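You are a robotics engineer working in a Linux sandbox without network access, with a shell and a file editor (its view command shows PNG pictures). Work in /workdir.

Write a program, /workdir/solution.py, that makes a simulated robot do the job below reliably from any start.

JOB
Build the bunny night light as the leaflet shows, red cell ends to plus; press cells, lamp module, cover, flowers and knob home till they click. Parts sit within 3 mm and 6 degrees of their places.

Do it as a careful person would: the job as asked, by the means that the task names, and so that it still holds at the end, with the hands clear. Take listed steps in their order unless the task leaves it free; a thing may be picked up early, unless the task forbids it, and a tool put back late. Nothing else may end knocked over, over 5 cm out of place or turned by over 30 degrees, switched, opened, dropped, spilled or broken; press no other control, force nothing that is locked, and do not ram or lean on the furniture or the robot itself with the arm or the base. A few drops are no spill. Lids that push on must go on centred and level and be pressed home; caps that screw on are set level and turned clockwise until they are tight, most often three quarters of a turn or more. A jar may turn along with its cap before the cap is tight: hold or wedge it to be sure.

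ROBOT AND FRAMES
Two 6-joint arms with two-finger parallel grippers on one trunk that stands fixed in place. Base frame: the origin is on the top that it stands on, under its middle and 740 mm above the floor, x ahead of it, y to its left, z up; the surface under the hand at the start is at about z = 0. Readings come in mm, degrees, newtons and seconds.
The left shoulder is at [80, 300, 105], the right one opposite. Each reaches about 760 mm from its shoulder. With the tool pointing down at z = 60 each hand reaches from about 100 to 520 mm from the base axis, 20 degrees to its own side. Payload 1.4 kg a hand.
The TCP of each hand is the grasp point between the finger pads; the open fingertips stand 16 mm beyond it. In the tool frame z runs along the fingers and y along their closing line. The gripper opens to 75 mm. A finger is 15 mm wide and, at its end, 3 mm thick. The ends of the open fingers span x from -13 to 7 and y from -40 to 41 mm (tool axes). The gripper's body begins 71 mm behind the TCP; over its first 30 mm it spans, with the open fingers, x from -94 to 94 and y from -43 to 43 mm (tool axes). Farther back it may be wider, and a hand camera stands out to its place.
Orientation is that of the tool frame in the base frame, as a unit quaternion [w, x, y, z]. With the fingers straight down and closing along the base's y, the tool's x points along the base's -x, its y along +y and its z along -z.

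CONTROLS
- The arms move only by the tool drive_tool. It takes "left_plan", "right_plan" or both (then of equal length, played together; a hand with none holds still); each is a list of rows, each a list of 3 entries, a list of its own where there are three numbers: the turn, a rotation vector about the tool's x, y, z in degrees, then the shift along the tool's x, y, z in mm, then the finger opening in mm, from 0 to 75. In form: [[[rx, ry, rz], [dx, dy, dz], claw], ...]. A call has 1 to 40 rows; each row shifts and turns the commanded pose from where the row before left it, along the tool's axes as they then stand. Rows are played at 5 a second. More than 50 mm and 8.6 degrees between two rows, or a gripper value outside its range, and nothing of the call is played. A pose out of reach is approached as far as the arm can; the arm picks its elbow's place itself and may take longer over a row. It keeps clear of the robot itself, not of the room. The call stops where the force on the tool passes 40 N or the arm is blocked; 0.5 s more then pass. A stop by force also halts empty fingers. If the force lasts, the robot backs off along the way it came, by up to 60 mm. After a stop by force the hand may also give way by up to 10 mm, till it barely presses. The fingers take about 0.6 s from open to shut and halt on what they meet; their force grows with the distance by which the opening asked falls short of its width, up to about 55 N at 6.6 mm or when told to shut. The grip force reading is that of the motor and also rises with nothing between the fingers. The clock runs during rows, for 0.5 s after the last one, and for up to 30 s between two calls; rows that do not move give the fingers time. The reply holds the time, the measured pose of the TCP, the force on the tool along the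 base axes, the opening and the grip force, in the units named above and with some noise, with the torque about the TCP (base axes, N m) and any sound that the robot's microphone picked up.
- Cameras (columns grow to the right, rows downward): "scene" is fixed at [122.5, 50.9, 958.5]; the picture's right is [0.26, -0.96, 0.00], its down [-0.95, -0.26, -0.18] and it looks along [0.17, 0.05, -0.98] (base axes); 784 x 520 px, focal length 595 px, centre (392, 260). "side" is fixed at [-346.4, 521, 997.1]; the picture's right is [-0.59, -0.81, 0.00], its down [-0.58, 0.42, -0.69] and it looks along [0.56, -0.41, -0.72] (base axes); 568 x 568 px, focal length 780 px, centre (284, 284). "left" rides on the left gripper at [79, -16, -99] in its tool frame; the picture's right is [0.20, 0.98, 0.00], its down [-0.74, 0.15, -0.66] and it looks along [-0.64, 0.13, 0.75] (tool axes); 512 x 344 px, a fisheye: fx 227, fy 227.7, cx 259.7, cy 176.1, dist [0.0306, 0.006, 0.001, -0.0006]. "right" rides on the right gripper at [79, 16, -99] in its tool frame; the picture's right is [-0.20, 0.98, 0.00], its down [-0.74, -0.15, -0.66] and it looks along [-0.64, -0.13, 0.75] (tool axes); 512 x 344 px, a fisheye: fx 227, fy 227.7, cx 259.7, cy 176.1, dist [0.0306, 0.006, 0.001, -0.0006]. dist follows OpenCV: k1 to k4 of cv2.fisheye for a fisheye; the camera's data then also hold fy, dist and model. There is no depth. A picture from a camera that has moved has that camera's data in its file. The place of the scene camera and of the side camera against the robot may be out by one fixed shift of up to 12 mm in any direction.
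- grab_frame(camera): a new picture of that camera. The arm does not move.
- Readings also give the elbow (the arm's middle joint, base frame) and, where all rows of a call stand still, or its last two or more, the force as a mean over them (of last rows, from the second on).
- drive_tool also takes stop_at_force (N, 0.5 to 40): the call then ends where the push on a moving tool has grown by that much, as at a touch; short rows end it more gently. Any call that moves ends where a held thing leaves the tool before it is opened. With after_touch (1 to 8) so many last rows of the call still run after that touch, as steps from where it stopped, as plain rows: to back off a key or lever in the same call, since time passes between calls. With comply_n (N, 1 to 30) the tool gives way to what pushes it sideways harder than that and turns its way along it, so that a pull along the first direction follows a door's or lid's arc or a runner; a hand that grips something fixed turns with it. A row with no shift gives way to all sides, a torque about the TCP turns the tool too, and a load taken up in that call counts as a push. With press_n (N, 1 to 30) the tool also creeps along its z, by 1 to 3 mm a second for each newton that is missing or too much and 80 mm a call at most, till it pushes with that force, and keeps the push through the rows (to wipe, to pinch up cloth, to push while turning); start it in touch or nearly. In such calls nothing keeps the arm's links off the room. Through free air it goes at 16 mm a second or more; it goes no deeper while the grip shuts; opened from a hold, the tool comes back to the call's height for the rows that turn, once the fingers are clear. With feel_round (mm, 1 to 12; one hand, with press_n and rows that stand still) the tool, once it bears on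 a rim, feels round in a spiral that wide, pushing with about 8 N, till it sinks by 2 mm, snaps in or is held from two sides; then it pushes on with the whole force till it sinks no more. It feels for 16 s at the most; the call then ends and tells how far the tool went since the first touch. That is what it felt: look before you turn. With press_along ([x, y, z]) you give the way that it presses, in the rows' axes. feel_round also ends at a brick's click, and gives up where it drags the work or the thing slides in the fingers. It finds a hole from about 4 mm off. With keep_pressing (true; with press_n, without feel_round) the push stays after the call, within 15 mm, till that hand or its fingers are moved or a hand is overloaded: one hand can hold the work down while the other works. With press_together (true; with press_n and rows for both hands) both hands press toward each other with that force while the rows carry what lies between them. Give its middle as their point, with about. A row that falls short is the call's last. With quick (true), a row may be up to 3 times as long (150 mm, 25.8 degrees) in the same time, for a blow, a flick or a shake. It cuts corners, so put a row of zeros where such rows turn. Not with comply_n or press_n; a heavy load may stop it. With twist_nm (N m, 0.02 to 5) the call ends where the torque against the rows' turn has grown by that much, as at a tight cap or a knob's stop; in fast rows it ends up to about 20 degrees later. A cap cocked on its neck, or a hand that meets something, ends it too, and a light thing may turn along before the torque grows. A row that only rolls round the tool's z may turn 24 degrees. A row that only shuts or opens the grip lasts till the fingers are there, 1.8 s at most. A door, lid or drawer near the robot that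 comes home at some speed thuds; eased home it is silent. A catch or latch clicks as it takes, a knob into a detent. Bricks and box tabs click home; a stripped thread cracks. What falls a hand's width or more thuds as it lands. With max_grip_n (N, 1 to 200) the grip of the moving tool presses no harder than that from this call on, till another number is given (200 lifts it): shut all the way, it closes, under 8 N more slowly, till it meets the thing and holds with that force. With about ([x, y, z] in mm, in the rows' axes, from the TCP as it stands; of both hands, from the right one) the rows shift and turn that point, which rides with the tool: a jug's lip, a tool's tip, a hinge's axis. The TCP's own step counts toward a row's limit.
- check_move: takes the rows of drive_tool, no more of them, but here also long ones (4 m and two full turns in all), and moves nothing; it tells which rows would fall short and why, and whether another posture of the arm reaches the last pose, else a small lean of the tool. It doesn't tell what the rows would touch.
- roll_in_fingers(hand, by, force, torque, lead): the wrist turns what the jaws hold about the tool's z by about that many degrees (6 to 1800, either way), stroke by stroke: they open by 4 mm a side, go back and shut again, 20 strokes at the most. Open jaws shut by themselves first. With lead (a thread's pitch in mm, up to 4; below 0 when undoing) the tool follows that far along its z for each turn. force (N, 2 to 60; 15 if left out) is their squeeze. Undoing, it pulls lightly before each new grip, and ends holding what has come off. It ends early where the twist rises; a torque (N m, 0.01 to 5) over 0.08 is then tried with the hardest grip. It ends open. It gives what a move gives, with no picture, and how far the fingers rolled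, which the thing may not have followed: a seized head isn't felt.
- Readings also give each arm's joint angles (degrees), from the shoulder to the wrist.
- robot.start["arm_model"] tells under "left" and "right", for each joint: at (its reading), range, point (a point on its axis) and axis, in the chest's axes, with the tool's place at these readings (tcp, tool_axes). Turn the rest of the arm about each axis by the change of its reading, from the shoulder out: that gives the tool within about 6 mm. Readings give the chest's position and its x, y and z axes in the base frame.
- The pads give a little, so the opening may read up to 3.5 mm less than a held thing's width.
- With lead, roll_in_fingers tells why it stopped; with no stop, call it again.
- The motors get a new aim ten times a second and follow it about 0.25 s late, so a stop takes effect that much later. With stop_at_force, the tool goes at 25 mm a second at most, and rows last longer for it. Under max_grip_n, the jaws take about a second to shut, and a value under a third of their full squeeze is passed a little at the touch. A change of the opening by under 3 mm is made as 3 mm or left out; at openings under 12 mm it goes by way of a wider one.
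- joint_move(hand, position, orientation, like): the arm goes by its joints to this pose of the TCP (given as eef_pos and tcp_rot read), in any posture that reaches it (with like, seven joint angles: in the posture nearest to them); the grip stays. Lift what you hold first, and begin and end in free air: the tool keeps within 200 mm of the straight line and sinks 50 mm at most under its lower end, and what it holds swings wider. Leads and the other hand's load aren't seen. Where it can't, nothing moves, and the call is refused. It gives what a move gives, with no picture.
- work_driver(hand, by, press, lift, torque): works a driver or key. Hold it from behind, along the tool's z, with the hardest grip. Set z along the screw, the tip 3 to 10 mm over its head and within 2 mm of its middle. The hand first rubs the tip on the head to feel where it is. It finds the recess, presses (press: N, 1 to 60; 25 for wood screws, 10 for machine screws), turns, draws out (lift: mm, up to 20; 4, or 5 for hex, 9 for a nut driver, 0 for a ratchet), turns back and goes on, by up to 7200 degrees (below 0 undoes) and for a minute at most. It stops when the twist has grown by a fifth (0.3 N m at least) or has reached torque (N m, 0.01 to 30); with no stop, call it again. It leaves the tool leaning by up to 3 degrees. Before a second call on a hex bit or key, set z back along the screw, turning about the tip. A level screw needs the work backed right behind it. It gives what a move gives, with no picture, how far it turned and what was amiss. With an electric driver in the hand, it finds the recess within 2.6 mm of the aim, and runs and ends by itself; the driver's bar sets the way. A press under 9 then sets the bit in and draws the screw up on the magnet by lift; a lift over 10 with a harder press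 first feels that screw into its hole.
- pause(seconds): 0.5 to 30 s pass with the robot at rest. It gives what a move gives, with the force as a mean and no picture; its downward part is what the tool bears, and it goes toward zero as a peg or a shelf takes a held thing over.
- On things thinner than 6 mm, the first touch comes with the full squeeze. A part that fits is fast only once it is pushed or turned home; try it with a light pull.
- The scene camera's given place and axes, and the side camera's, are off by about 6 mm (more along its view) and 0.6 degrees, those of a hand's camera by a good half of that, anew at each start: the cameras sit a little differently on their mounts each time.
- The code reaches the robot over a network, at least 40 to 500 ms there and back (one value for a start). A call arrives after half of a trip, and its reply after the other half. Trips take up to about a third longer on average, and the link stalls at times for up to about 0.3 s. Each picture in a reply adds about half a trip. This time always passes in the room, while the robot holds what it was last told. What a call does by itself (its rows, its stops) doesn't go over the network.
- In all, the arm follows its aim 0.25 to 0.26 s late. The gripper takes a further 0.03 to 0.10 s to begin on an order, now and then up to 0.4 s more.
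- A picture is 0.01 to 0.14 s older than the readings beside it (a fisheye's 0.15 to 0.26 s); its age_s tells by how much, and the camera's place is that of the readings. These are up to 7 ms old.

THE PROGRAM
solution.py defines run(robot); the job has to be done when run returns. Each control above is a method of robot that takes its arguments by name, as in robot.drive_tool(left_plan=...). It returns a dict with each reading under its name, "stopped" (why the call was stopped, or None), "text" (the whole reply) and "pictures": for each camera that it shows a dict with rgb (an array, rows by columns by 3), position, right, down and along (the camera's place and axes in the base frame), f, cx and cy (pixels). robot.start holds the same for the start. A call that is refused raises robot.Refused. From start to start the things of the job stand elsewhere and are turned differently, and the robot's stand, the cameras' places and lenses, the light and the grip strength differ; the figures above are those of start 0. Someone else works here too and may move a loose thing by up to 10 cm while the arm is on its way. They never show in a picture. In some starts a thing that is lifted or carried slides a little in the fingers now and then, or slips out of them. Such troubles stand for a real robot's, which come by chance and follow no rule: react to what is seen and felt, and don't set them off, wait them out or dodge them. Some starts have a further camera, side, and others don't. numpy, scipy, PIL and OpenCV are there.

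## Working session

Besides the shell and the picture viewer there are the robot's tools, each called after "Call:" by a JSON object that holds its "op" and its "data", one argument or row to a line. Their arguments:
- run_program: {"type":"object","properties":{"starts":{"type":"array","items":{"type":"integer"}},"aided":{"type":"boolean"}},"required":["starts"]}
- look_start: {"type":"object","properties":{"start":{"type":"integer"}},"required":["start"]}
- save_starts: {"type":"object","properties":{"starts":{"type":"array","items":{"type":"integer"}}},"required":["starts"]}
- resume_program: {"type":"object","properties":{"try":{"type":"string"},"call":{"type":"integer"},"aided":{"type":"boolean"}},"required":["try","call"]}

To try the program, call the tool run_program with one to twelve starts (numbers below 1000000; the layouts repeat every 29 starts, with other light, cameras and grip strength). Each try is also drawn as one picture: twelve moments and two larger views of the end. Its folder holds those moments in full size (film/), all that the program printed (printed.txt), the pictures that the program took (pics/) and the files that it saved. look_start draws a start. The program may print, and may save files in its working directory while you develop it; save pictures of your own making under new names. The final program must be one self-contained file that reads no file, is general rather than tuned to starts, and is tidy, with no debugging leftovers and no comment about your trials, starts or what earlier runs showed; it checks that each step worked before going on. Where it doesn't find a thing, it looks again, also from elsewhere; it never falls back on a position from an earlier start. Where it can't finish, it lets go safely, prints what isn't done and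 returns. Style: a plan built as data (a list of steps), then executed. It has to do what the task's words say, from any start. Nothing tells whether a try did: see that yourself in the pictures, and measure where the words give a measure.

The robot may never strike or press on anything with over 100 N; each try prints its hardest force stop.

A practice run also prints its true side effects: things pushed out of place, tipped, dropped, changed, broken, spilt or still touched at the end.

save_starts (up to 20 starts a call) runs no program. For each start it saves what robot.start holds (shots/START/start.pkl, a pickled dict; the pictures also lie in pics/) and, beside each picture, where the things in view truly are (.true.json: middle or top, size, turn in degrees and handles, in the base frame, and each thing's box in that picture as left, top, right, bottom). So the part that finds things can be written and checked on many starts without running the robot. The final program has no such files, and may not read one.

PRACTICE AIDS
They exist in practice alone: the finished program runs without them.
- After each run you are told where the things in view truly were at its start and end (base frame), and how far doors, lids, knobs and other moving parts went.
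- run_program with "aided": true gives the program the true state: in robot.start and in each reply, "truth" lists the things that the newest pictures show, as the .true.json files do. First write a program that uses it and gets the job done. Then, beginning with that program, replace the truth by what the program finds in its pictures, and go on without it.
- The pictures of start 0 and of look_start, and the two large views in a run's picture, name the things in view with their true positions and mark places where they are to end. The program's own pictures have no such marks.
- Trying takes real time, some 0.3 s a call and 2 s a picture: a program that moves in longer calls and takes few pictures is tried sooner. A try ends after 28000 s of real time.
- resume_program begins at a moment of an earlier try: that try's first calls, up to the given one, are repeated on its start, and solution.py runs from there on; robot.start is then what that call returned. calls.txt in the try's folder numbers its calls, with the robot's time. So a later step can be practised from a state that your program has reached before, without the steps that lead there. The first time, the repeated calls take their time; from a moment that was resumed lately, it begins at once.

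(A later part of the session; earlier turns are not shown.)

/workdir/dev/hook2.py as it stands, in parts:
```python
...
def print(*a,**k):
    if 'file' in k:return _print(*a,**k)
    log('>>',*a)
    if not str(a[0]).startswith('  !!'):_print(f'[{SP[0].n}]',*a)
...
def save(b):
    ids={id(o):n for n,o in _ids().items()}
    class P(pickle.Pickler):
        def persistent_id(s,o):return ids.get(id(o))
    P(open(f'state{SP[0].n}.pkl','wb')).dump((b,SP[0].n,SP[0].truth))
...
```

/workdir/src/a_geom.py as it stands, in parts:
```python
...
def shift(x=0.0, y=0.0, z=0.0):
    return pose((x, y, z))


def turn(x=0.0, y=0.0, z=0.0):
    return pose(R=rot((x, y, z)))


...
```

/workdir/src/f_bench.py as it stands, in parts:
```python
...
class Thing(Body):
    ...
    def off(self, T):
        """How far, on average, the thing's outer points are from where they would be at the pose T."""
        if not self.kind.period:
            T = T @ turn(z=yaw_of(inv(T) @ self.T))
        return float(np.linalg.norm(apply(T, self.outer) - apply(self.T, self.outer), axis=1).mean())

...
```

View /workdir/dev/v.png

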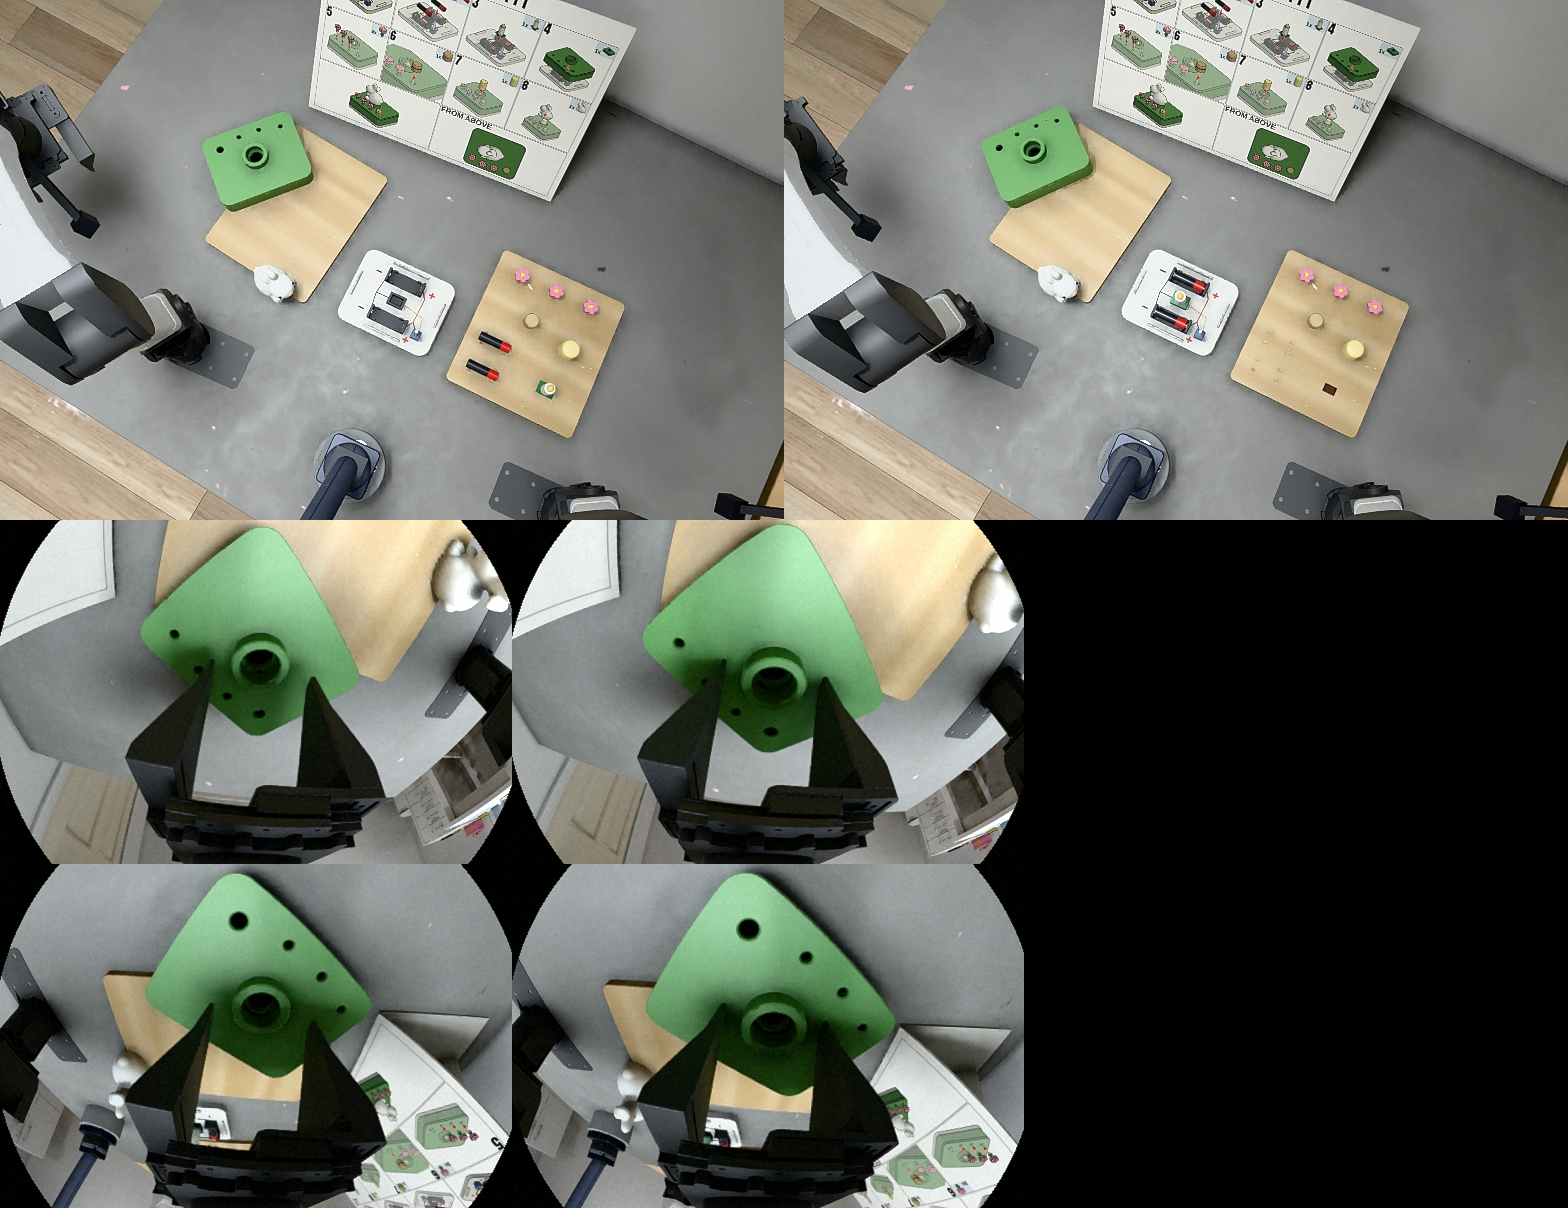

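Call:
{"op": "run_program", "data": {
  "starts": [216,217,219,224,227,209,232,233,234,235,213,218]
}}

```text
start 216: the program ran to its end; ended at 551 s after 224 calls; force stops 0; side effects: none; picture: runs/037_start216/film.png
truly, at the start (base frame, mm): night light base middle [308.0, -14.0, 29.0], turned -94.0 degrees; yellow diffuser middle [342.0, -287.0, 27.0], turned -92.0 degrees; hollow bunny shade middle [268.0, 351.0, 19.0], turned 17.0 degrees; battery cell middle [269.0, -183.0, 16.0], turned -93.0 degrees; battery cell middle [314.0, -185.0, 16.0], turned -93.0 degrees; lamp module middle [278.0, -278.0, 25.0], turned -93.0 degrees; green lamp cover middle [288.0, 142.0, 32.0], turned -180.0 degrees; wooden dimmer knob middle [363.0, -223.0, 18.0], turned -93.0 degrees; pink flower peg middle [422.0, -187.0, 16.0], turned -93.0 degrees; pink flower peg middle [418.0, -242.0, 16.0], turned -93.0 degrees; pink flower peg middle [415.0, -297.0, 16.0], turned -93.0 degrees; night light fittings board middle [340.0, -242.0, 6.0], turned -93.0 degrees; night light cover board middle [372.0, 187.0, 5.0], turned -87.0 degrees; night light leaflet middle [627.0, -161.0, 133.0], turned -91.0 degrees
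truly, at the end (base frame, mm): night light base middle [308.0, -14.0, 29.0], turned -95.0 degrees; yellow diffuser middle [309.0, -14.0, 64.0], turned -123.0 degrees; hollow bunny shade middle [309.0, -5.0, 98.0], turned -94.0 degrees; green lamp cover middle [308.0, -14.0, 37.0], turned -95.0 degrees; wooden dimmer knob middle [270.0, -59.0, 56.0], turned -131.0 degrees; pink flower peg middle [276.0, 41.0, 53.0], turned -154.0 degrees; pink flower peg middle [267.0, 9.0, 53.0], turned -34.0 degrees; pink flower peg middle [264.0, -24.0, 53.0], turned -34.0 degrees; night light fittings board middle [340.0, -242.0, 6.0], turned -93.0 degrees; night light cover board middle [372.0, 187.0, 5.0], turned -87.0 degrees
The night light is built.

start 217: the program ran to its end; ended at 671 s after 262 calls; force stops 0; side effects: none; picture: runs/037_start217/film.png
truly, at the start (base frame, mm): night light base middle [284.0, 49.0, 29.0], turned -91.0 degrees; yellow diffuser middle [338.0, -229.0, 27.0], turned -90.0 degrees; hollow bunny shade middle [180.0, 197.0, 43.0], turned 154.0 degrees; battery cell middle [262.0, -126.0, 16.0], turned -92.0 degrees; battery cell middle [307.0, -128.0, 16.0], turned -92.0 degrees; lamp module middle [274.0, -222.0, 25.0], turned -92.0 degrees; green lamp cover middle [390.0, 276.0, 32.0], turned -79.0 degrees; wooden dimmer knob middle [358.0, -165.0, 18.0], turned -92.0 degrees; pink flower peg middle [415.0, -127.0, 16.0], turned -92.0 degrees; pink flower peg middle [413.0, -182.0, 16.0], turned -92.0 degrees; pink flower peg middle [411.0, -237.0, 16.0], turned -92.0 degrees; night light cover board middle [326.0, 242.0, 5.0], turned -91.0 degrees; night light fittings board middle [335.0, -184.0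, 6.0], turned -92.0 degrees; night light leaflet middle [612.0, -21.0, 133.0], turned -93.0 degrees
truly, at the end (base frame, mm): night light base middle [284.0, 48.0, 29.0], turned -91.0 degrees; yellow diffuser middle [284.0, 49.0, 64.0], turned -150.0 degrees; hollow bunny shade middle [284.0, 59.0, 98.0], turned -91.0 degrees; battery cell middle [253.0, 48.0, 25.0], turned -91.0 degrees; battery cell middle [315.0, 47.0, 25.0], turned -90.0 degrees; lamp module middle [284.0, 48.0, 39.0], turned 89.0 degrees; green lamp cover middle [284.0, 48.0, 37.0], turned -90.0 degrees; wooden dimmer knob middle [249.0, 0.0, 56.0], turned -125.0 degrees; pink flower peg middle [241.0, 34.0, 53.0], turned -30.0 degrees; pink flower peg middle [241.0, 67.0, 53.0], turned 30.0 degrees; pink flower peg middle [248.0, 100.0, 53.0], turned -29.0 degrees; night light cover board middle [326.0, 242.0, 5.0], turned -91.0 degrees; night light fittings board middle [335.0, -184.0, 6.0], turned -92.0 degrees
The night light is built.

start 219: the program ran to its end; ended at 636 s after 239 calls; force stops 0; side effects: none; picture: runs/037_start219/film.png
truly, at the start (base frame, mm): night light base middle [291.0, 87.0, 29.0], turned -92.0 degrees; yellow diffuser middle [340.0, -168.0, 27.0], turned -89.0 degrees; hollow bunny shade middle [210.0, 252.0, 43.0], turned 122.0 degrees; battery cell middle [262.0, -67.0, 16.0], turned -91.0 degrees; battery cell middle [307.0, -67.0, 16.0], turned -91.0 degrees; lamp module middle [275.0, -162.0, 25.0], turned -91.0 degrees; green lamp cover middle [303.0, 418.0, 31.0], turned -83.0 degrees; wooden dimmer knob middle [358.0, -104.0, 18.0], turned -91.0 degrees; pink flower peg middle [415.0, -65.0, 16.0], turned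 -91.0 degrees; pink flower peg middle [414.0, -120.0, 16.0], turned -91.0 degrees; pink flower peg middle [413.0, -175.0, 16.0], turned -91.0 degrees; night light cover board middle [355.0, 312.0, 5.0], turned -91.0 degrees; night light fittings board middle [336.0, -123.0, 6.0], turned -91.0 degrees; night light leaflet middle [614.0, 79.0, 133.0], turned -85.0 degrees
truly, at the end (base frame, mm): night light base middle [291.0, 87.0, 29.0], turned -92.0 degrees; yellow diffuser middle [292.0, 87.0, 64.0], turned -32.0 degrees; hollow bunny shade middle [293.0, 96.0, 98.0], turned -94.0 degrees; battery cell middle [322.0, 86.0, 25.0], turned -91.0 degrees; battery cell middle [260.0, 87.0, 25.0], turned -92.0 degrees; lamp module middle [291.0, 86.0, 39.0], turned -92.0 degrees; green lamp cover middle [291.0, 87.0, 37.0], turned -91.0 degrees; wooden dimmer knob middle [256.0, 39.0, 56.0], turned -130.0 degrees; pink flower peg middle [257.0, 139.0, 53.0], turned -150.0 degrees; pink flower peg middle [248.0, 74.0, 53.0], turned -90.0 degrees; pink flower peg middle [249.0, 107.0, 53.0], turned -91.0 degrees; night light cover board middle [355.0, 312.0, 5.0], turned -91.0 degrees; night light fittings board middle [336.0, -123.0, 6.0], turned -91.0 degrees
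The night light is built.

start 224: the program ran to its end; ended at 703 s after 292 calls; force stops 0; side effects: none; picture: runs/037_start224/film.png
truly, at the start (base frame, mm): night light base middle [302.0, 151.0, 29.0], turned -91.0 degrees; yellow diffuser middle [385.0, -97.0, 27.0], turned -81.0 degrees; hollow bunny shade middle [211.0, 298.0, 45.0], turned 154.0 degrees; battery cell middle [294.0, -7.0, 16.0], turned -83.0 degrees; battery cell middle [339.0, -2.0, 16.0], turned -83.0 degrees; lamp module middle [320.0, -100.0, 25.0], turned -83.0 degrees; green lamp cover middle [357.0, 488.0, 31.0], turned -109.0 degrees; wooden dimmer knob middle [395.0, -31.0, 18.0], turned -83.0 degrees; pink flower peg middle [446.0, 16.0, 16.0], turned -83.0 degrees; pink flower peg middle [452.0, -39.0, 16.0], turned -83.0 degrees; pink flower peg middle [458.0, -94.0, 16.0], turned -83.0 degrees; night light cover board middle [335.0, 380.0, 5.0], turned -83.0 degrees; night light leaflet middle [618.0, 252.0, 133.0], turned -86.0 degrees; night light fittings board middle [375.0, -53.0, 6.0], turned -83.0 degrees
truly, at the end (base frame, mm): night light base middle [371.0, 165.0, 29.0], turned -83.0 degrees; yellow diffuser middle [370.0, 165.0, 64.0], turned -82.0 degrees; hollow bunny shade middle [369.0, 174.0, 98.0], turned -83.0 degrees; battery cell middle [402.0, 168.0, 25.0], turned -83.0 degrees; battery cell middle [340.0, 161.0, 25.0], turned -83.0 degrees; lamp module middle [371.0, 165.0, 39.0], turned 96.0 degrees; green lamp cover middle [371.0, 165.0, 37.0], turned -83.0 degrees; wooden dimmer knob middle [343.0, 113.0, 56.0], turned -43.0 degrees; pink flower peg middle [329.0, 212.0, 53.0], turned 157.0 degrees; pink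 flower peg middle [326.0, 179.0, 53.0], turned -143.0 degrees; pink flower peg middle [330.0, 146.0, 53.0], turned 35.0 degrees; night light cover board middle [335.0, 380.0, 5.0], turned -83.0 degrees
first cell: the base is not where it was
bunny: the bunny slipped out of the fingers
bunny: the bunny does not sit in its place
The night light is built.

start 227: the program ran to its end; ended at 697 s after 273 calls; force stops 0; side effects: none; picture: runs/037_start227/film.png
truly, at the start (base frame, mm): night light base middle [280.0, 70.0, 29.0], turned -96.0 degrees; yellow diffuser middle [340.0, -176.0, 27.0], turned -86.0 degrees; hollow bunny shade middle [258.0, 286.0, 47.0], turned -57.0 degrees; battery cell middle [256.0, -80.0, 16.0], turned -87.0 degrees; battery cell middle [301.0, -78.0, 16.0], turned -87.0 degrees; lamp module middle [275.0, -174.0, 25.0], turned -87.0 degrees; green lamp cover middle [375.0, 301.0, 32.0], turned -93.0 degrees; wooden dimmer knob middle [355.0, -110.0, 18.0], turned -87.0 degrees; pink flower peg middle [409.0, -68.0, 16.0], turned -87.0 degrees; pink flower peg middle [411.0, -123.0, 16.0], turned -87.0 degrees; pink flower peg middle [414.0, -178.0, 16.0], turned -87.0 degrees; night light cover board middle [325.0, 304.0, 5.0], turned -93.0 degrees; night light fittings board middle [334.0, -131.0, 6.0], turned -87.0 degrees; night light leaflet middle [611.0, 53.0, 133.0], turned -82.0 degrees
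truly, at the end (base frame, mm): night light base middle [280.0, 70.0, 29.0], turned -96.0 degrees; yellow diffuser middle [280.0, 69.0, 64.0], turned 144.0 degrees; hollow bunny shade middle [282.0, 80.0, 98.0], turned -96.0 degrees; battery cell middle [311.0, 67.0, 25.0], turned -96.0 degrees; battery cell middle [249.0, 73.0, 25.0], turned -95.0 degrees; lamp module middle [280.0, 70.0, 39.0], turned 85.0 degrees; green lamp cover middle [280.0, 70.0, 37.0], turned -96.0 degrees; wooden dimmer knob middle [241.0, 25.0, 56.0], turned -115.0 degrees; pink flower peg middle [239.0, 93.0, 53.0], turned 143.0 degrees; pink flower peg middle [236.0, 60.0, 53.0], turned -36.0 degrees; pink flower peg middle [249.0, 125.0, 53.0], turned -97.0 degrees; night light cover board middle [325.0, 304.0, 5.0], turned -93.0 degrees; night light fittings board middle [333.0, -131.0, 6.0], turned -87.0 degrees
cover: the cover slipped out of the fingers
The night light is built.

start 209: the program ran to its end; ended at 669 s after 261 calls; force stops 0; side effects: none; picture: runs/037_start209/film.png
truly, at the start (base frame, mm): night light base middle [302.0, 78.0, 29.0], turned -128.0 degrees; yellow diffuser middle [174.0, -158.0, 27.0], turned -126.0 degrees; hollow bunny shade middle [312.0, 249.0, 43.0], turned 160.0 degrees; battery cell middle [173.0, -30.0, 16.0], turned -128.0 degrees; battery cell middle [208.0, -58.0, 16.0], turned -128.0 degrees; lamp module middle [126.0, -114.0, 25.0], turned -128.0 degrees; green lamp cover middle [514.0, 185.0, 32.0], turned -131.0 degrees; wooden dimmer knob middle [228.0, -118.0, 18.0], turned -128.0 degrees; pink flower peg middle [296.0, -121.0, 16.0], turned -128.0 degrees; pink flower peg middle [262.0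, -164.0, 16.0], turned -128.0 degrees; pink flower peg middle [228.0, -207.0, 16.0], turned -128.0 degrees; night light cover board middle [477.0, 218.0, 5.0], turned -131.0 degrees; night light fittings board middle [198.0, -120.0, 6.0], turned -128.0 degrees; night light leaflet middle [533.0, -137.0, 133.0], turned -126.0 degrees
truly, at the end (base frame, mm): night light base middle [302.0, 78.0, 29.0], turned -128.0 degrees; yellow diffuser middle [302.0, 79.0, 64.0], turned -128.0 degrees; hollow bunny shade middle [309.0, 86.0, 98.0], turned -129.0 degrees; battery cell middle [277.0, 98.0, 25.0], turned -128.0 degrees; battery cell middle [326.0, 59.0, 25.0], turned -128.0 degrees; lamp module middle [302.0, 78.0, 39.0], turned -128.0 degrees; green lamp cover middle [302.0, 78.0, 37.0], turned -128.0 degrees; wooden dimmer knob middle [245.0, 62.0, 56.0], turned -136.0 degrees; pink flower peg middle [305.0, 142.0, 53.0], turned 111.0 degrees; pink flower peg middle [280.0, 120.0, 53.0], turned -130.0 degrees; pink flower peg middle [259.0, 94.0, 53.0], turned 51.0 degrees; night light fittings board middle [198.0, -120.0, 6.0], turned -128.0 degrees; night light cover board middle [477.0, 218.0, 5.0], turned -131.0 degrees
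The night light is built.

start 232: the program ran to its end; ended at 572 s after 234 calls; force stops 0; side effects: none; picture: runs/037_start232/film.png
truly, at the start (base frame, mm): night light base middle [306.0, 31.0, 29.0], turned -91.0 degrees; yellow diffuser middle [384.0, -213.0, 27.0], turned -85.0 degrees; hollow bunny shade middle [217.0, 200.0, 47.0], turned -71.0 degrees; battery cell middle [298.0, -117.0, 16.0], turned -87.0 degrees; battery cell middle [343.0, -115.0, 16.0], turned -87.0 degrees; lamp module middle [319.0, -211.0, 25.0], turned -87.0 degrees; green lamp cover middle [381.0, 245.0, 32.0], turned -89.0 degrees; wooden dimmer knob middle [397.0, -147.0, 18.0], turned -87.0 degrees; pink flower peg middle [450.0, -103.0, 16.0], turned -87.0 degrees; pink flower peg middle [454.0, -158.0, 16.0], turned -87.0 degrees; pink flower peg middle [457.0, -213.0, 16.0], turned -87.0 degrees; night light cover board middle [331.0, 245.0, 5.0], turned -89.0 degrees; night light fittings board middle [376.0, -168.0, 6.0], turned -87.0 degrees; night light leaflet middle [609.0, 37.0, 133.0], turned -82.0 degrees
truly, at the end (base frame, mm): night light base middle [305.0, 31.0, 29.0], turned -91.0 degrees; yellow diffuser middle [306.0, 31.0, 64.0], turned -92.0 degrees; hollow bunny shade middle [306.0, 40.0, 98.0], turned -95.0 degrees; battery cell middle [336.0, 30.0, 25.0], turned -91.0 degrees; battery cell middle [274.0, 31.0, 25.0], turned -91.0 degrees; lamp module middle [305.0, 31.0, 39.0], turned 89.0 degrees; green lamp cover middle [305.0, 31.0, 37.0], turned -91.0 degrees; wooden dimmer knob middle [271.0, -17.0, 56.0], turned -119.0 degrees; pink flower peg middle [262.0, 17.0, 53.0], turned 88.0 degrees; pink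 flower peg middle [262.0, 50.0, 53.0], turned -31.0 degrees; pink flower peg middle [270.0, 83.0, 53.0], turned -31.0 degrees; night light cover board middle [331.0, 245.0, 5.0], turned -89.0 degrees; night light fittings board middle [376.0, -168.0, 6.0], turned -87.0 degrees
The night light is built.

start 233: the program ran to its end; ended at 550 s after 218 calls; force stops 0; side effects: none; picture: runs/037_start233/film.png
truly, at the start (base frame, mm): night light base middle [300.0, 64.0, 29.0], turned -92.0 degrees; yellow diffuser middle [355.0, -188.0, 27.0], turned -86.0 degrees; hollow bunny shade middle [245.0, 249.0, 47.0], turned 56.0 degrees; battery cell middle [272.0, -90.0, 16.0], turned -88.0 degrees; battery cell middle [317.0, -89.0, 16.0], turned -88.0 degrees; lamp module middle [290.0, -185.0, 25.0], turned -88.0 degrees; green lamp cover middle [395.0, 299.0, 32.0], turned -91.0 degrees; wooden dimmer knob middle [370.0, -122.0, 18.0], turned -88.0 degrees; pink flower peg middle [425.0, -80.0, 16.0], turned -88.0 degrees; pink flower peg middle [426.0, -135.0, 16.0], turned -88.0 degrees; pink flower peg middle [428.0, -190.0, 16.0], turned -88.0 degrees; night light cover board middle [345.0, 300.0, 5.0], turned -91.0 degrees; night light fittings board middle [349.0, -143.0, 6.0], turned -88.0 degrees; night light leaflet middle [621.0, 69.0, 133.0], turned -87.0 degrees
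truly, at the end (base frame, mm): night light base middle [300.0, 63.0, 29.0], turned -92.0 degrees; yellow diffuser middle [301.0, 63.0, 64.0], turned 27.0 degrees; hollow bunny shade middle [301.0, 72.0, 98.0], turned -95.0 degrees; battery cell middle [269.0, 64.0, 25.0], turned -92.0 degrees; battery cell middle [331.0, 61.0, 25.0], turned -92.0 degrees; lamp module middle [300.0, 63.0, 39.0], turned 87.0 degrees; green lamp cover middle [300.0, 63.0, 37.0], turned -93.0 degrees; wooden dimmer knob middle [264.0, 16.0, 56.0], turned -120.0 degrees; pink flower peg middle [258.0, 83.0, 53.0], turned -153.0 degrees; pink flower peg middle [257.0, 51.0, 53.0], turned -94.0 degrees; pink flower peg middle [266.0, 116.0, 53.0], turned -34.0 degrees; night light cover board middle [345.0, 300.0, 5.0], turned -91.0 degrees; night light fittings board middle [348.0, -143.0, 6.0], turned -88.0 degrees
The night light is built.

start 234: the program ran to its end; ended at 588 s after 213 calls; force stops 0; side effects: none; picture: runs/037_start234/film.png
truly, at the start (base frame, mm): night light base middle [309.0, 2.0, 29.0], turned -96.0 degrees; yellow diffuser middle [370.0, -274.0, 27.0], turned -87.0 degrees; hollow bunny shade middle [267.0, 140.0, 47.0], turned -154.0 degrees; battery cell middle [288.0, -176.0, 16.0], turned -88.0 degrees; battery cell middle [333.0, -175.0, 16.0], turned -88.0 degrees; lamp module middle [305.0, -271.0, 25.0], turned -88.0 degrees; green lamp cover middle [417.0, 204.0, 32.0], turned -90.0 degrees; wooden dimmer knob middle [386.0, -209.0, 18.0], turned -88.0 degrees; pink flower peg middle [440.0, -167.0, 16.0], turned -88.0 degrees; pink flower peg middle [442.0, -222.0, 16.0], turned -88.0 degrees; pink flower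 peg middle [443.0, -277.0, 16.0], turned -88.0 degrees; night light fittings board middle [364.0, -229.0, 6.0], turned -88.0 degrees; night light cover board middle [367.0, 204.0, 5.0], turned -90.0 degrees; night light leaflet middle [633.0, 84.0, 133.0], turned -81.0 degrees
truly, at the end (base frame, mm): night light base middle [309.0, 3.0, 29.0], turned -96.0 degrees; yellow diffuser middle [309.0, 2.0, 64.0], turned -129.0 degrees; hollow bunny shade middle [311.0, 12.0, 98.0], turned -99.0 degrees; battery cell middle [279.0, 6.0, 25.0], turned -96.0 degrees; battery cell middle [340.0, 0.0, 25.0], turned -96.0 degrees; lamp module middle [309.0, 3.0, 39.0], turned -98.0 degrees; green lamp cover middle [309.0, 3.0, 37.0], turned -96.0 degrees; wooden dimmer knob middle [271.0, -41.0, 56.0], turned -127.0 degrees; pink flower peg middle [265.0, -6.0, 53.0], turned -37.0 degrees; pink flower peg middle [269.0, 27.0, 53.0], turned -37.0 degrees; pink flower peg middle [279.0, 59.0, 53.0], turned -158.0 degrees; night light fittings board middle [365.0, -229.0, 6.0], turned -89.0 degrees; night light cover board middle [367.0, 204.0, 5.0], turned -90.0 degrees
The night light is built.

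start 235: the program ran to its end; ended at 486 s after 207 calls; force stops 0; side effects: none; picture: runs/037_start235/film.png
truly, at the start (base frame, mm): night light base middle [284.0, -41.0, 29.0], turned -95.0 degrees; yellow diffuser middle [306.0, -297.0, 27.0], turned -96.0 degrees; hollow bunny shade middle [277.0, 241.0, 47.0], turned 63.0 degrees; battery cell middle [241.0, -186.0, 16.0], turned -98.0 degrees; battery cell middle [286.0, -193.0, 16.0], turned -98.0 degrees; lamp module middle [242.0, -282.0, 25.0], turned -98.0 degrees; green lamp cover middle [400.0, 151.0, 32.0], turned -100.0 degrees; wooden dimmer knob middle [332.0, -235.0, 18.0], turned -98.0 degrees; pink flower peg middle [393.0, -203.0, 16.0], turned -98.0 degrees; pink flower peg middle [386.0, -258.0, 16.0], turned -98.0 degrees; pink flower peg middle [378.0, -312.0, 16.0], turned -98.0 degrees; night light fittings board middle [308.0, -251.0, 6.0], turned -98.0 degrees; night light cover board middle [350.0, 160.0, 5.0], turned -100.0 degrees; night light leaflet middle [601.0, -130.0, 133.0], turned -100.0 degrees
truly, at the end (base frame, mm): night light base middle [283.0, -41.0, 29.0], turned -95.0 degrees; yellow diffuser middle [284.0, -41.0, 64.0], turned -127.0 degrees; hollow bunny shade middle [285.0, -32.0, 98.0], turned -98.0 degrees; battery cell middle [253.0, -38.0, 25.0], turned -95.0 degrees; battery cell middle [314.0, -44.0, 25.0], turned -95.0 degrees; lamp module middle [284.0, -41.0, 39.0], turned -93.0 degrees; green lamp cover middle [283.0, -41.0, 37.0], turned -96.0 degrees; wooden dimmer knob middle [245.0, -85.0, 56.0], turned -135.0 degrees; pink flower peg middle [243.0, -18.0, 53.0], turned -37.0 degrees; pink flower peg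 middle [239.0, -51.0, 53.0], turned -35.0 degrees; pink flower peg middle [253.0, 15.0, 53.0], turned -156.0 degrees; night light fittings board middle [308.0, -252.0, 6.0], turned -98.0 degrees; night light cover board middle [350.0, 160.0, 5.0], turned -100.0 degrees
The night light is built.

start 213: the program ran to its end; ended at 573 s after 232 calls; force stops 0; side effects: none; picture: runs/037_start213/film.png
truly, at the start (base frame, mm): night light base middle [378.0, 32.0, 29.0], turned -27.0 degrees; yellow diffuser middle [351.0, -235.0, 27.0], turned -90.0 degrees; hollow bunny shade middle [307.0, 302.0, 47.0], turned 69.0 degrees; battery cell middle [275.0, -132.0, 16.0], turned -92.0 degrees; battery cell middle [320.0, -133.0, 16.0], turned -92.0 degrees; lamp module middle [286.0, -227.0, 25.0], turned -92.0 degrees; green lamp cover middle [423.0, 304.0, 32.0], turned 87.0 degrees; wooden dimmer knob middle [371.0, -170.0, 18.0], turned -92.0 degrees; pink flower peg middle [428.0, -132.0, 16.0], turned -92.0 degrees; pink flower peg middle [426.0, -187.0, 16.0], turned -92.0 degrees; pink flower peg middle [424.0, -242.0, 16.0], turned -92.0 degrees; night light cover board middle [358.0, 248.0, 5.0], turned -91.0 degrees; night light fittings board middle [348.0, -189.0, 6.0], turned -92.0 degrees; night light leaflet middle [639.0, 137.0, 133.0], turned -90.0 degrees
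truly, at the end (base frame, mm): night light base middle [378.0, 32.0, 29.0], turned -27.0 degrees; yellow diffuser middle [378.0, 31.0, 64.0], turned -119.0 degrees; hollow bunny shade middle [370.0, 35.0, 98.0], turned -29.0 degrees; battery cell middle [392.0, 60.0, 25.0], turned -27.0 degrees; battery cell middle [364.0, 4.0, 25.0], turned -27.0 degrees; lamp module middle [378.0, 32.0, 39.0], turned 152.0 degrees; green lamp cover middle [378.0, 32.0, 37.0], turned -27.0 degrees; wooden dimmer knob middle [405.0, -20.0, 56.0], turned -124.0 degrees; pink flower peg middle [341.0, 3.0, 53.0], turned -27.0 degrees; pink flower peg middle [371.0, -13.0, 53.0], turned -26.0 degrees; pink flower peg middle [315.0, 24.0, 53.0], turned 32.0 degrees; night light cover board middle [358.0, 248.0, 5.0], turned -91.0 degrees; night light fittings board middle [348.0, -189.0, 6.0], turned -92.0 degrees
The night light is built.

start 218: the program ran to its end; ended at 726 s after 298 calls; force stops 0; side effects: none; picture: runs/037_start218/film.png
truly, at the start (base frame, mm): night light base middle [326.0, 57.0, 29.0], turned -88.0 degrees; yellow diffuser middle [388.0, -197.0, 27.0], turned -87.0 degrees; hollow bunny shade middle [281.0, 298.0, 47.0], turned 43.0 degrees; battery cell middle [306.0, -99.0, 16.0], turned -88.0 degrees; battery cell middle [350.0, -98.0, 16.0], turned -88.0 degrees; lamp module middle [323.0, -194.0, 25.0], turned -88.0 degrees; green lamp cover middle [444.0, 256.0, 32.0], turned -83.0 degrees; wooden dimmer knob middle [403.0, -131.0, 18.0], turned -88.0 degrees; pink flower peg middle [458.0, -90.0, 16.0], turned -88.0 degrees; pink flower peg middle [460.0, -145.0, 16.0], turned -88.0 degrees; pink flower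 peg middle [461.0, -200.0, 16.0], turned -88.0 degrees; night light cover board middle [367.0, 258.0, 5.0], turned -87.0 degrees; night light fittings board middle [382.0, -152.0, 6.0], turned -88.0 degrees; night light leaflet middle [649.0, -37.0, 133.0], turned -83.0 degrees
truly, at the end (base frame, mm): night light base middle [326.0, 57.0, 29.0], turned -88.0 degrees; yellow diffuser middle [327.0, 58.0, 64.0], turned 1.0 degrees; hollow bunny shade middle [326.0, 68.0, 98.0], turned -89.0 degrees; battery cell middle [295.0, 56.0, 25.0], turned -88.0 degrees; battery cell middle [357.0, 58.0, 25.0], turned -88.0 degrees; lamp module middle [326.0, 57.0, 39.0], turned 93.0 degrees; green lamp cover middle [326.0, 57.0, 37.0], turned -88.0 degrees; wooden dimmer knob middle [294.0, 8.0, 56.0], turned -106.0 degrees; pink flower peg middle [284.0, 42.0, 53.0], turned 92.0 degrees; pink flower peg middle [283.0, 75.0, 53.0], turned -149.0 degrees; pink flower peg middle [288.0, 108.0, 53.0], turned 92.0 degrees; night light cover board middle [367.0, 258.0, 5.0], turned -87.0 degrees; night light fittings board middle [381.0, -152.0, 6.0], turned -88.0 degrees
bunny: the bunny slipped out of the fingers
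bunny: the bunny does not sit in its place
The night light is built.
```

```bash
cd /workdir; ls runs/037_start216/pics | grep png | tr '\n' ' '; echo; cat dev/bun1.py; grep -n "def off" -A12 src/*.py
```

```text
000_left.png 000_right.png 000_scene.png 000_side.png 004_scene.png 007_right.png 009_right.png 012_right.png 017_right.png 021_right.png 032_right.png 034_right.png 040_right.png 045_right.png 057_right.png 059_right.png 065_right.png 070_right.png 072_right.png 086_left.png 089_left.png 091_left.png 096_left.png 098_left.png 102_left.png 104_left.png 118_right.png 120_right.png 125_right.png 127_right.png 136_right.png 138_right.png 143_right.png 145_right.png 154_right.png 157_right.png 161_right.png 164_right.png 175_right.png 177_right.png 181_right.png 184_right.png 194_right.png 197_right.png 201_right.png 204_right.png 215_right.png 218_scene.png 219_side.png 222_left.png 224_left.png 230_left.png 238_left.png 240_left.png 242_left.png 246_left.png 251_left.png 265_left.png 
from ast1 import *
import glob,os
for d in sorted(glob.glob('../runs/0*')):
    run=os.path.basename(d)
    if run<sys.argv[1]:continue
    try:L=pickle.load(open(d+'/shots.pkl','rb'));V=L['views']
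    except Exception: continue
    last=None
    for i,s in enumerate(V):
        if 'things' not in s or s['cam'] not in s['arms'] or s['arms'][s['cam']]['load']:last=None;continue
        x={t['name']:t for t in s['truth'] or []};th={t[0]:t for t in s['things']}
        if TN['bunny'] in x and 'bunny' in th and 'base' in th and x[TN['bunny']]['centre'][2]>90 and last is None:
            last=i;c=x.get(TN['cover']);bs=x.get(TN['base'],c);bu=x[TN['bunny']]
            B=shift(*((np.array(c['centre'])+bs['centre'])/2)[:2])@turn(z=(c['yaw']+bs['yaw'])/2)
            tr=apply(inv(B),bu['centre']);E=inv(th['base'][1])@th['bunny'][1]
            print(run,i,s['cam'][0],'true',tr,f"y{wrap(bu['yaw']-yaw_of(B)):.1f} t{bu['tilt']}",'| est',apply(E,CEN['bunny']),f'y{yaw_of(E):.1f}','origin',E[:2,3],f"seen {th['bunny'][2]:.2f}")
src/f_bench.py:50:    def off(self, T):
src/f_bench.py-51-        """How far, on average, the thing's outer points are from where they would be at the pose T."""
src/f_bench.py-52-        if not self.kind.period:
src/f_bench.py-53-            T = T @ turn(z=yaw_of(inv(T) @ self.T))
src/f_bench.py-54-        return float(np.linalg.norm(apply(T, self.outer) - apply(self.T, self.outer), axis=1).mean())
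src/f_bench.py-55-
src/f_bench.py-56-    def covers(self, places, margin=0.0):
src/f_bench.py-57-        """Whether these places lie under the thing."""
src/f_bench.py-58-        sides = ConvexHull(apply(self.T, self.outer)[:, :2]).equations
src/f_bench.py-59-        return (places[..., :2] @ sides[:, :2].T + sides[:, 2]).max(-1) < margin
src/f_bench.py-60-
src/f_bench.py-61-
src/f_bench.py-62-def disc(cells):
```

View /workdir/runs/037_start224/film.png

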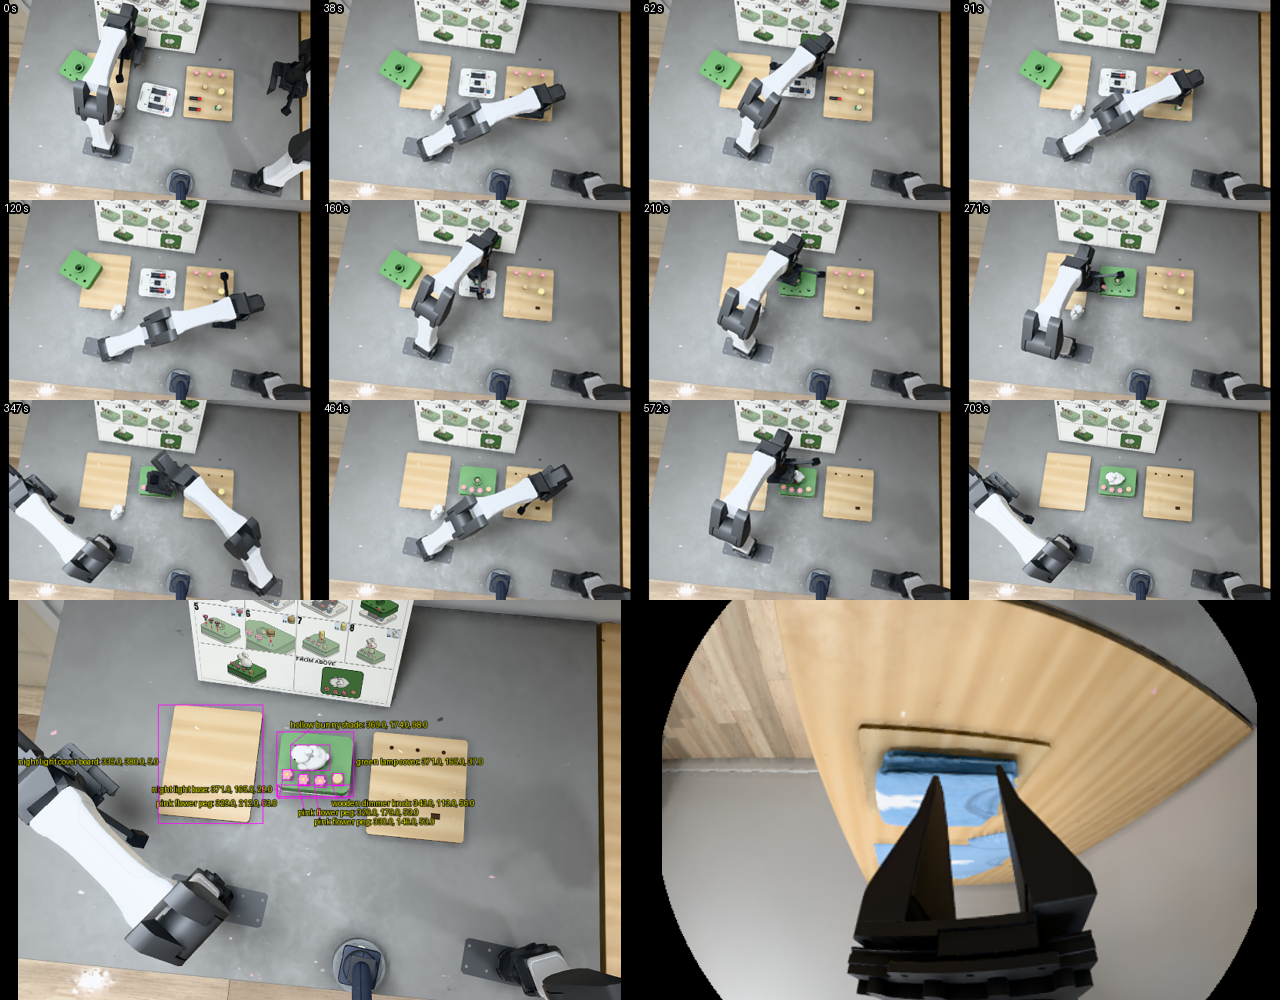

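```bash
cd /workdir && ls runs/037_start216/film; python3 - <<'E'
from PIL import Image
import glob
r='runs/037_start216/pics/'
ims=[Image.open(r+n).convert('RGB').resize((768,516)) for n in ('070_right.png','086_left.png','096_left.png','091_left.png')]
W=Image.new('RGB',(1536,1032))
for i,im in enumerate(ims): W.paste(im,(768*(i%2),516*(i//2)))
W.save('dev/v.png')
E
cd dev && python3 bun1.py 028 2>&1 | tail -40
```

```text
00_0s.png
01_34s.png
02_62s.png
03_88s.png
04_110s.png
05_141s.png
06_195s.png
07_247s.png
08_310s.png
09_390s.png
10_458s.png
11_551s.png
028_start122 46 l true [-11.77  -2.73  98.  ] y-0.5 t0 | est [-11.54  -1.8   97.98] y0.2 origin [-1.66 -1.39] seen 0.82
028_start126 49 l true [-10.27  -1.87  98.  ] y-2.0 t0 | est [-10.29  -0.7   97.98] y-1.3 origin [-0.42 -0.61] seen 0.85
028_start131 56 l true [-10.02  -0.74  98.  ] y-0.5 t0 | est [-10.33  -0.48  97.99] y-0.2 origin [-0.45 -0.16] seen 0.79
028_start45 47 l true [-12.    -0.21  98.  ] y-6.0 t0 | est [-12.31   0.71  97.92] y-5.4 origin [-2.37  0.22] seen 0.88
028_start45 53 l true [-9.98 -1.17 98.  ] y1.0 t0 | est [-9.49 -0.72 97.94] y0.8 origin [ 0.44 -0.15] seen 0.83
030_start134 57 l true [-8.89 -1.41 98.  ] y-1.0 t0 | est [-10.29  -0.69  97.96] y-0.3 origin [-0.53 -0.41] seen 0.90
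030_start135 49 l true [-10.02   0.75  98.  ] y0.0 t0 | est [-9.79  0.84 98.  ] y-0.3 origin [0.1  1.18] seen 0.84
030_start136 46 l true [-9.03  0.69 98.  ] y0.0 t0 | est [-9.24  0.99 97.96] y-0.1 origin [0.66 1.42] seen 0.89
030_start141 60 l true [-11.32  -1.34  98.  ] y-1.0 t0 | est [-11.84  -1.26  97.95] y-0.6 origin [-1.92 -0.94] seen 0.79
030_start141 67 l true [-8.92  0.71 98.  ] y1.0 t0 | est [-9.19  0.65 97.95] y0.7 origin [0.72 1.21] seen 0.84
030_start143 48 r true [-10.05   0.12  98.  ] y0.0 t0 | est [-10.11   0.79  97.98] y0.2 origin [-0.31  1.15] seen 0.87
030_start144 50 l true [-10.05   0.05  98.  ] y-1.0 t0 | est [-10.2    0.41  97.98] y-0.7 origin [-0.31  0.69] seen 0.88
031_start148 76 l true [-8.06  0.3  98.  ] y0.0 t0 | est [-8.73  0.73 98.  ] y0.4 origin [1.13 1.21] seen 0.82
031_start153 57 l true [-9.95 -1.05 98.  ] y-1.0 t0 | est [-8.96 -1.02 98.  ] y-0.2 origin [ 0.92 -0.72] seen 0.82
032_start149 81 l true [-9.05  0.21 98.  ] y-1.0 t0 | est [-9.86  0.62 97.97] y-0.8 origin [0.04 0.88] seen 0.91
032_start156 68 l true [-8.03  0.72 98.  ] y0.0 t0 | est [-9.09  1.21 97.99] y0.2 origin [0.82 1.61] seen 0.90
032_start158 60 l true [-10.05   0.12  98.  ] y1.0 t0 | est [-10.11   1.01  98.  ] y1.0 origin [-0.24  1.58] seen 0.87
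032_start159 53 l true [-9.  0. 98.] y-1.0 t0 | est [-9.29  0.19 98.01] y-0.3 origin [0.57 0.46] seen 0.88
032_start166 52 l true [-7.99 -1.07 98.  ] y2.5 t0 | est [-8.08 -0.28 97.97] y2.7 origin [1.76 0.6 ] seen 0.78
032_start166 60 l true [-10.    -0.09  98.  ] y0.5 t0 | est [-9.97  1.07 97.99] y0.7 origin [-0.11  1.6 ] seen 0.89
032_start169 49 l true [-9.06  0.05 98.  ] y1.0 t0 | est [-9.03  0.43 97.99] y0.9 origin [0.86 0.92] seen 0.85
033_start149 51 l true [-10.97  -0.77  98.  ] y0.0 t0 | est [-10.18  -0.69  97.96] y0.4 origin [-0.29 -0.2 ] seen 0.85
033_start156 52 l true [-10.03   0.65  98.  ] y1.0 t0 | est [-10.11   0.13  97.96] y0.4 origin [-0.18  0.6 ] seen 0.86
033_start174 51 l true [-10.    -0.17  98.  ] y1.0 t0 | est [-9.84  0.06 98.02] y0.8 origin [-0.    0.56] seen 0.86
033_start175 49 l true [-9.03  0.69 98.  ] y-1.0 t0 | est [-8.99  0.65 98.02] y-0.5 origin [0.88 0.91] seen 0.85
033_start176 48 l true [-10.05  -0.05  98.  ] y-6.0 t0 | est [-10.83  -0.01  98.01] y-5.3 origin [-1.   -0.57] seen 0.88
033_start176 56 r true [-9.16  1.05 98.  ] y-1.0 t0 | est [-9.78  0.57 98.02] y-0.1 origin [0.06 0.91] seen 0.86
033_start177 50 l true [-11.04  -0.16  98.  ] y-1.0 t0 | est [-10.83   0.23  97.99] y-1.1 origin [-1.03  0.4 ] seen 0.85
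036_start214 52 l true [-11.03   0.62  98.  ] y0.0 t0 | est [-11.12   0.36  97.96] y-0.3 origin [-1.22  0.72] seen 0.86
036_start225 50 l true [-9.29 -1.64 98.  ] y0.0 t0 | est [-8.9  -0.93 97.98] y1.0 origin [ 0.94 -0.36] seen 0.84
036_start229 52 l true [-9.99 -0.35 98.  ] y0.0 t0 | est [-9.98 -0.46 98.01] y-0.1 origin [-0.13 -0.12] seen 0.90
```

View /workdir/dev/v.png

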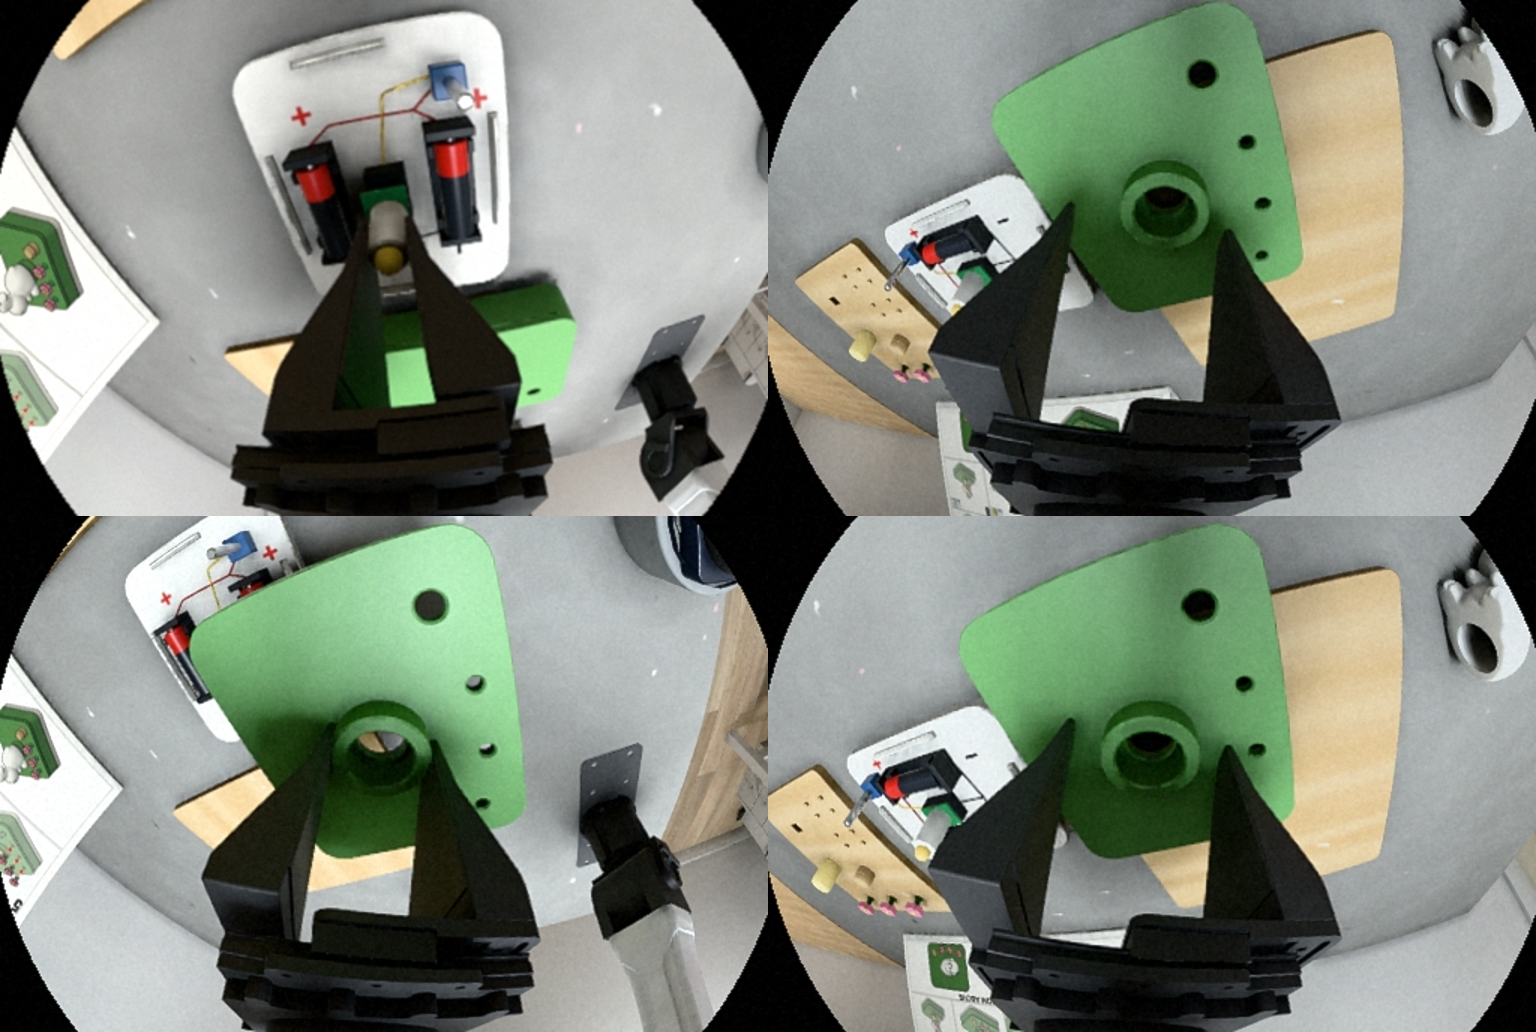

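```bash
cd /workdir && python3 - <<'E'
import numpy as np, solution as S
t=S.Thing(S.BUNNY); t.T=np.eye(4)
for a in (3,4,4.5,5,5.5,6):
    best=min(t.off(S.shift(x,y)@S.turn(z=a)) for x in np.arange(-2,2.1,.25) for y in np.arange(-2,2.1,.25))
    print(a, round(t.off(S.turn(z=a)),2), round(best,2))
E
```

```text
3 1.34 1.31
4 1.79 1.74
4.5 2.02 1.96
5 2.24 2.18
5.5 2.46 2.4
6 2.69 2.62
```

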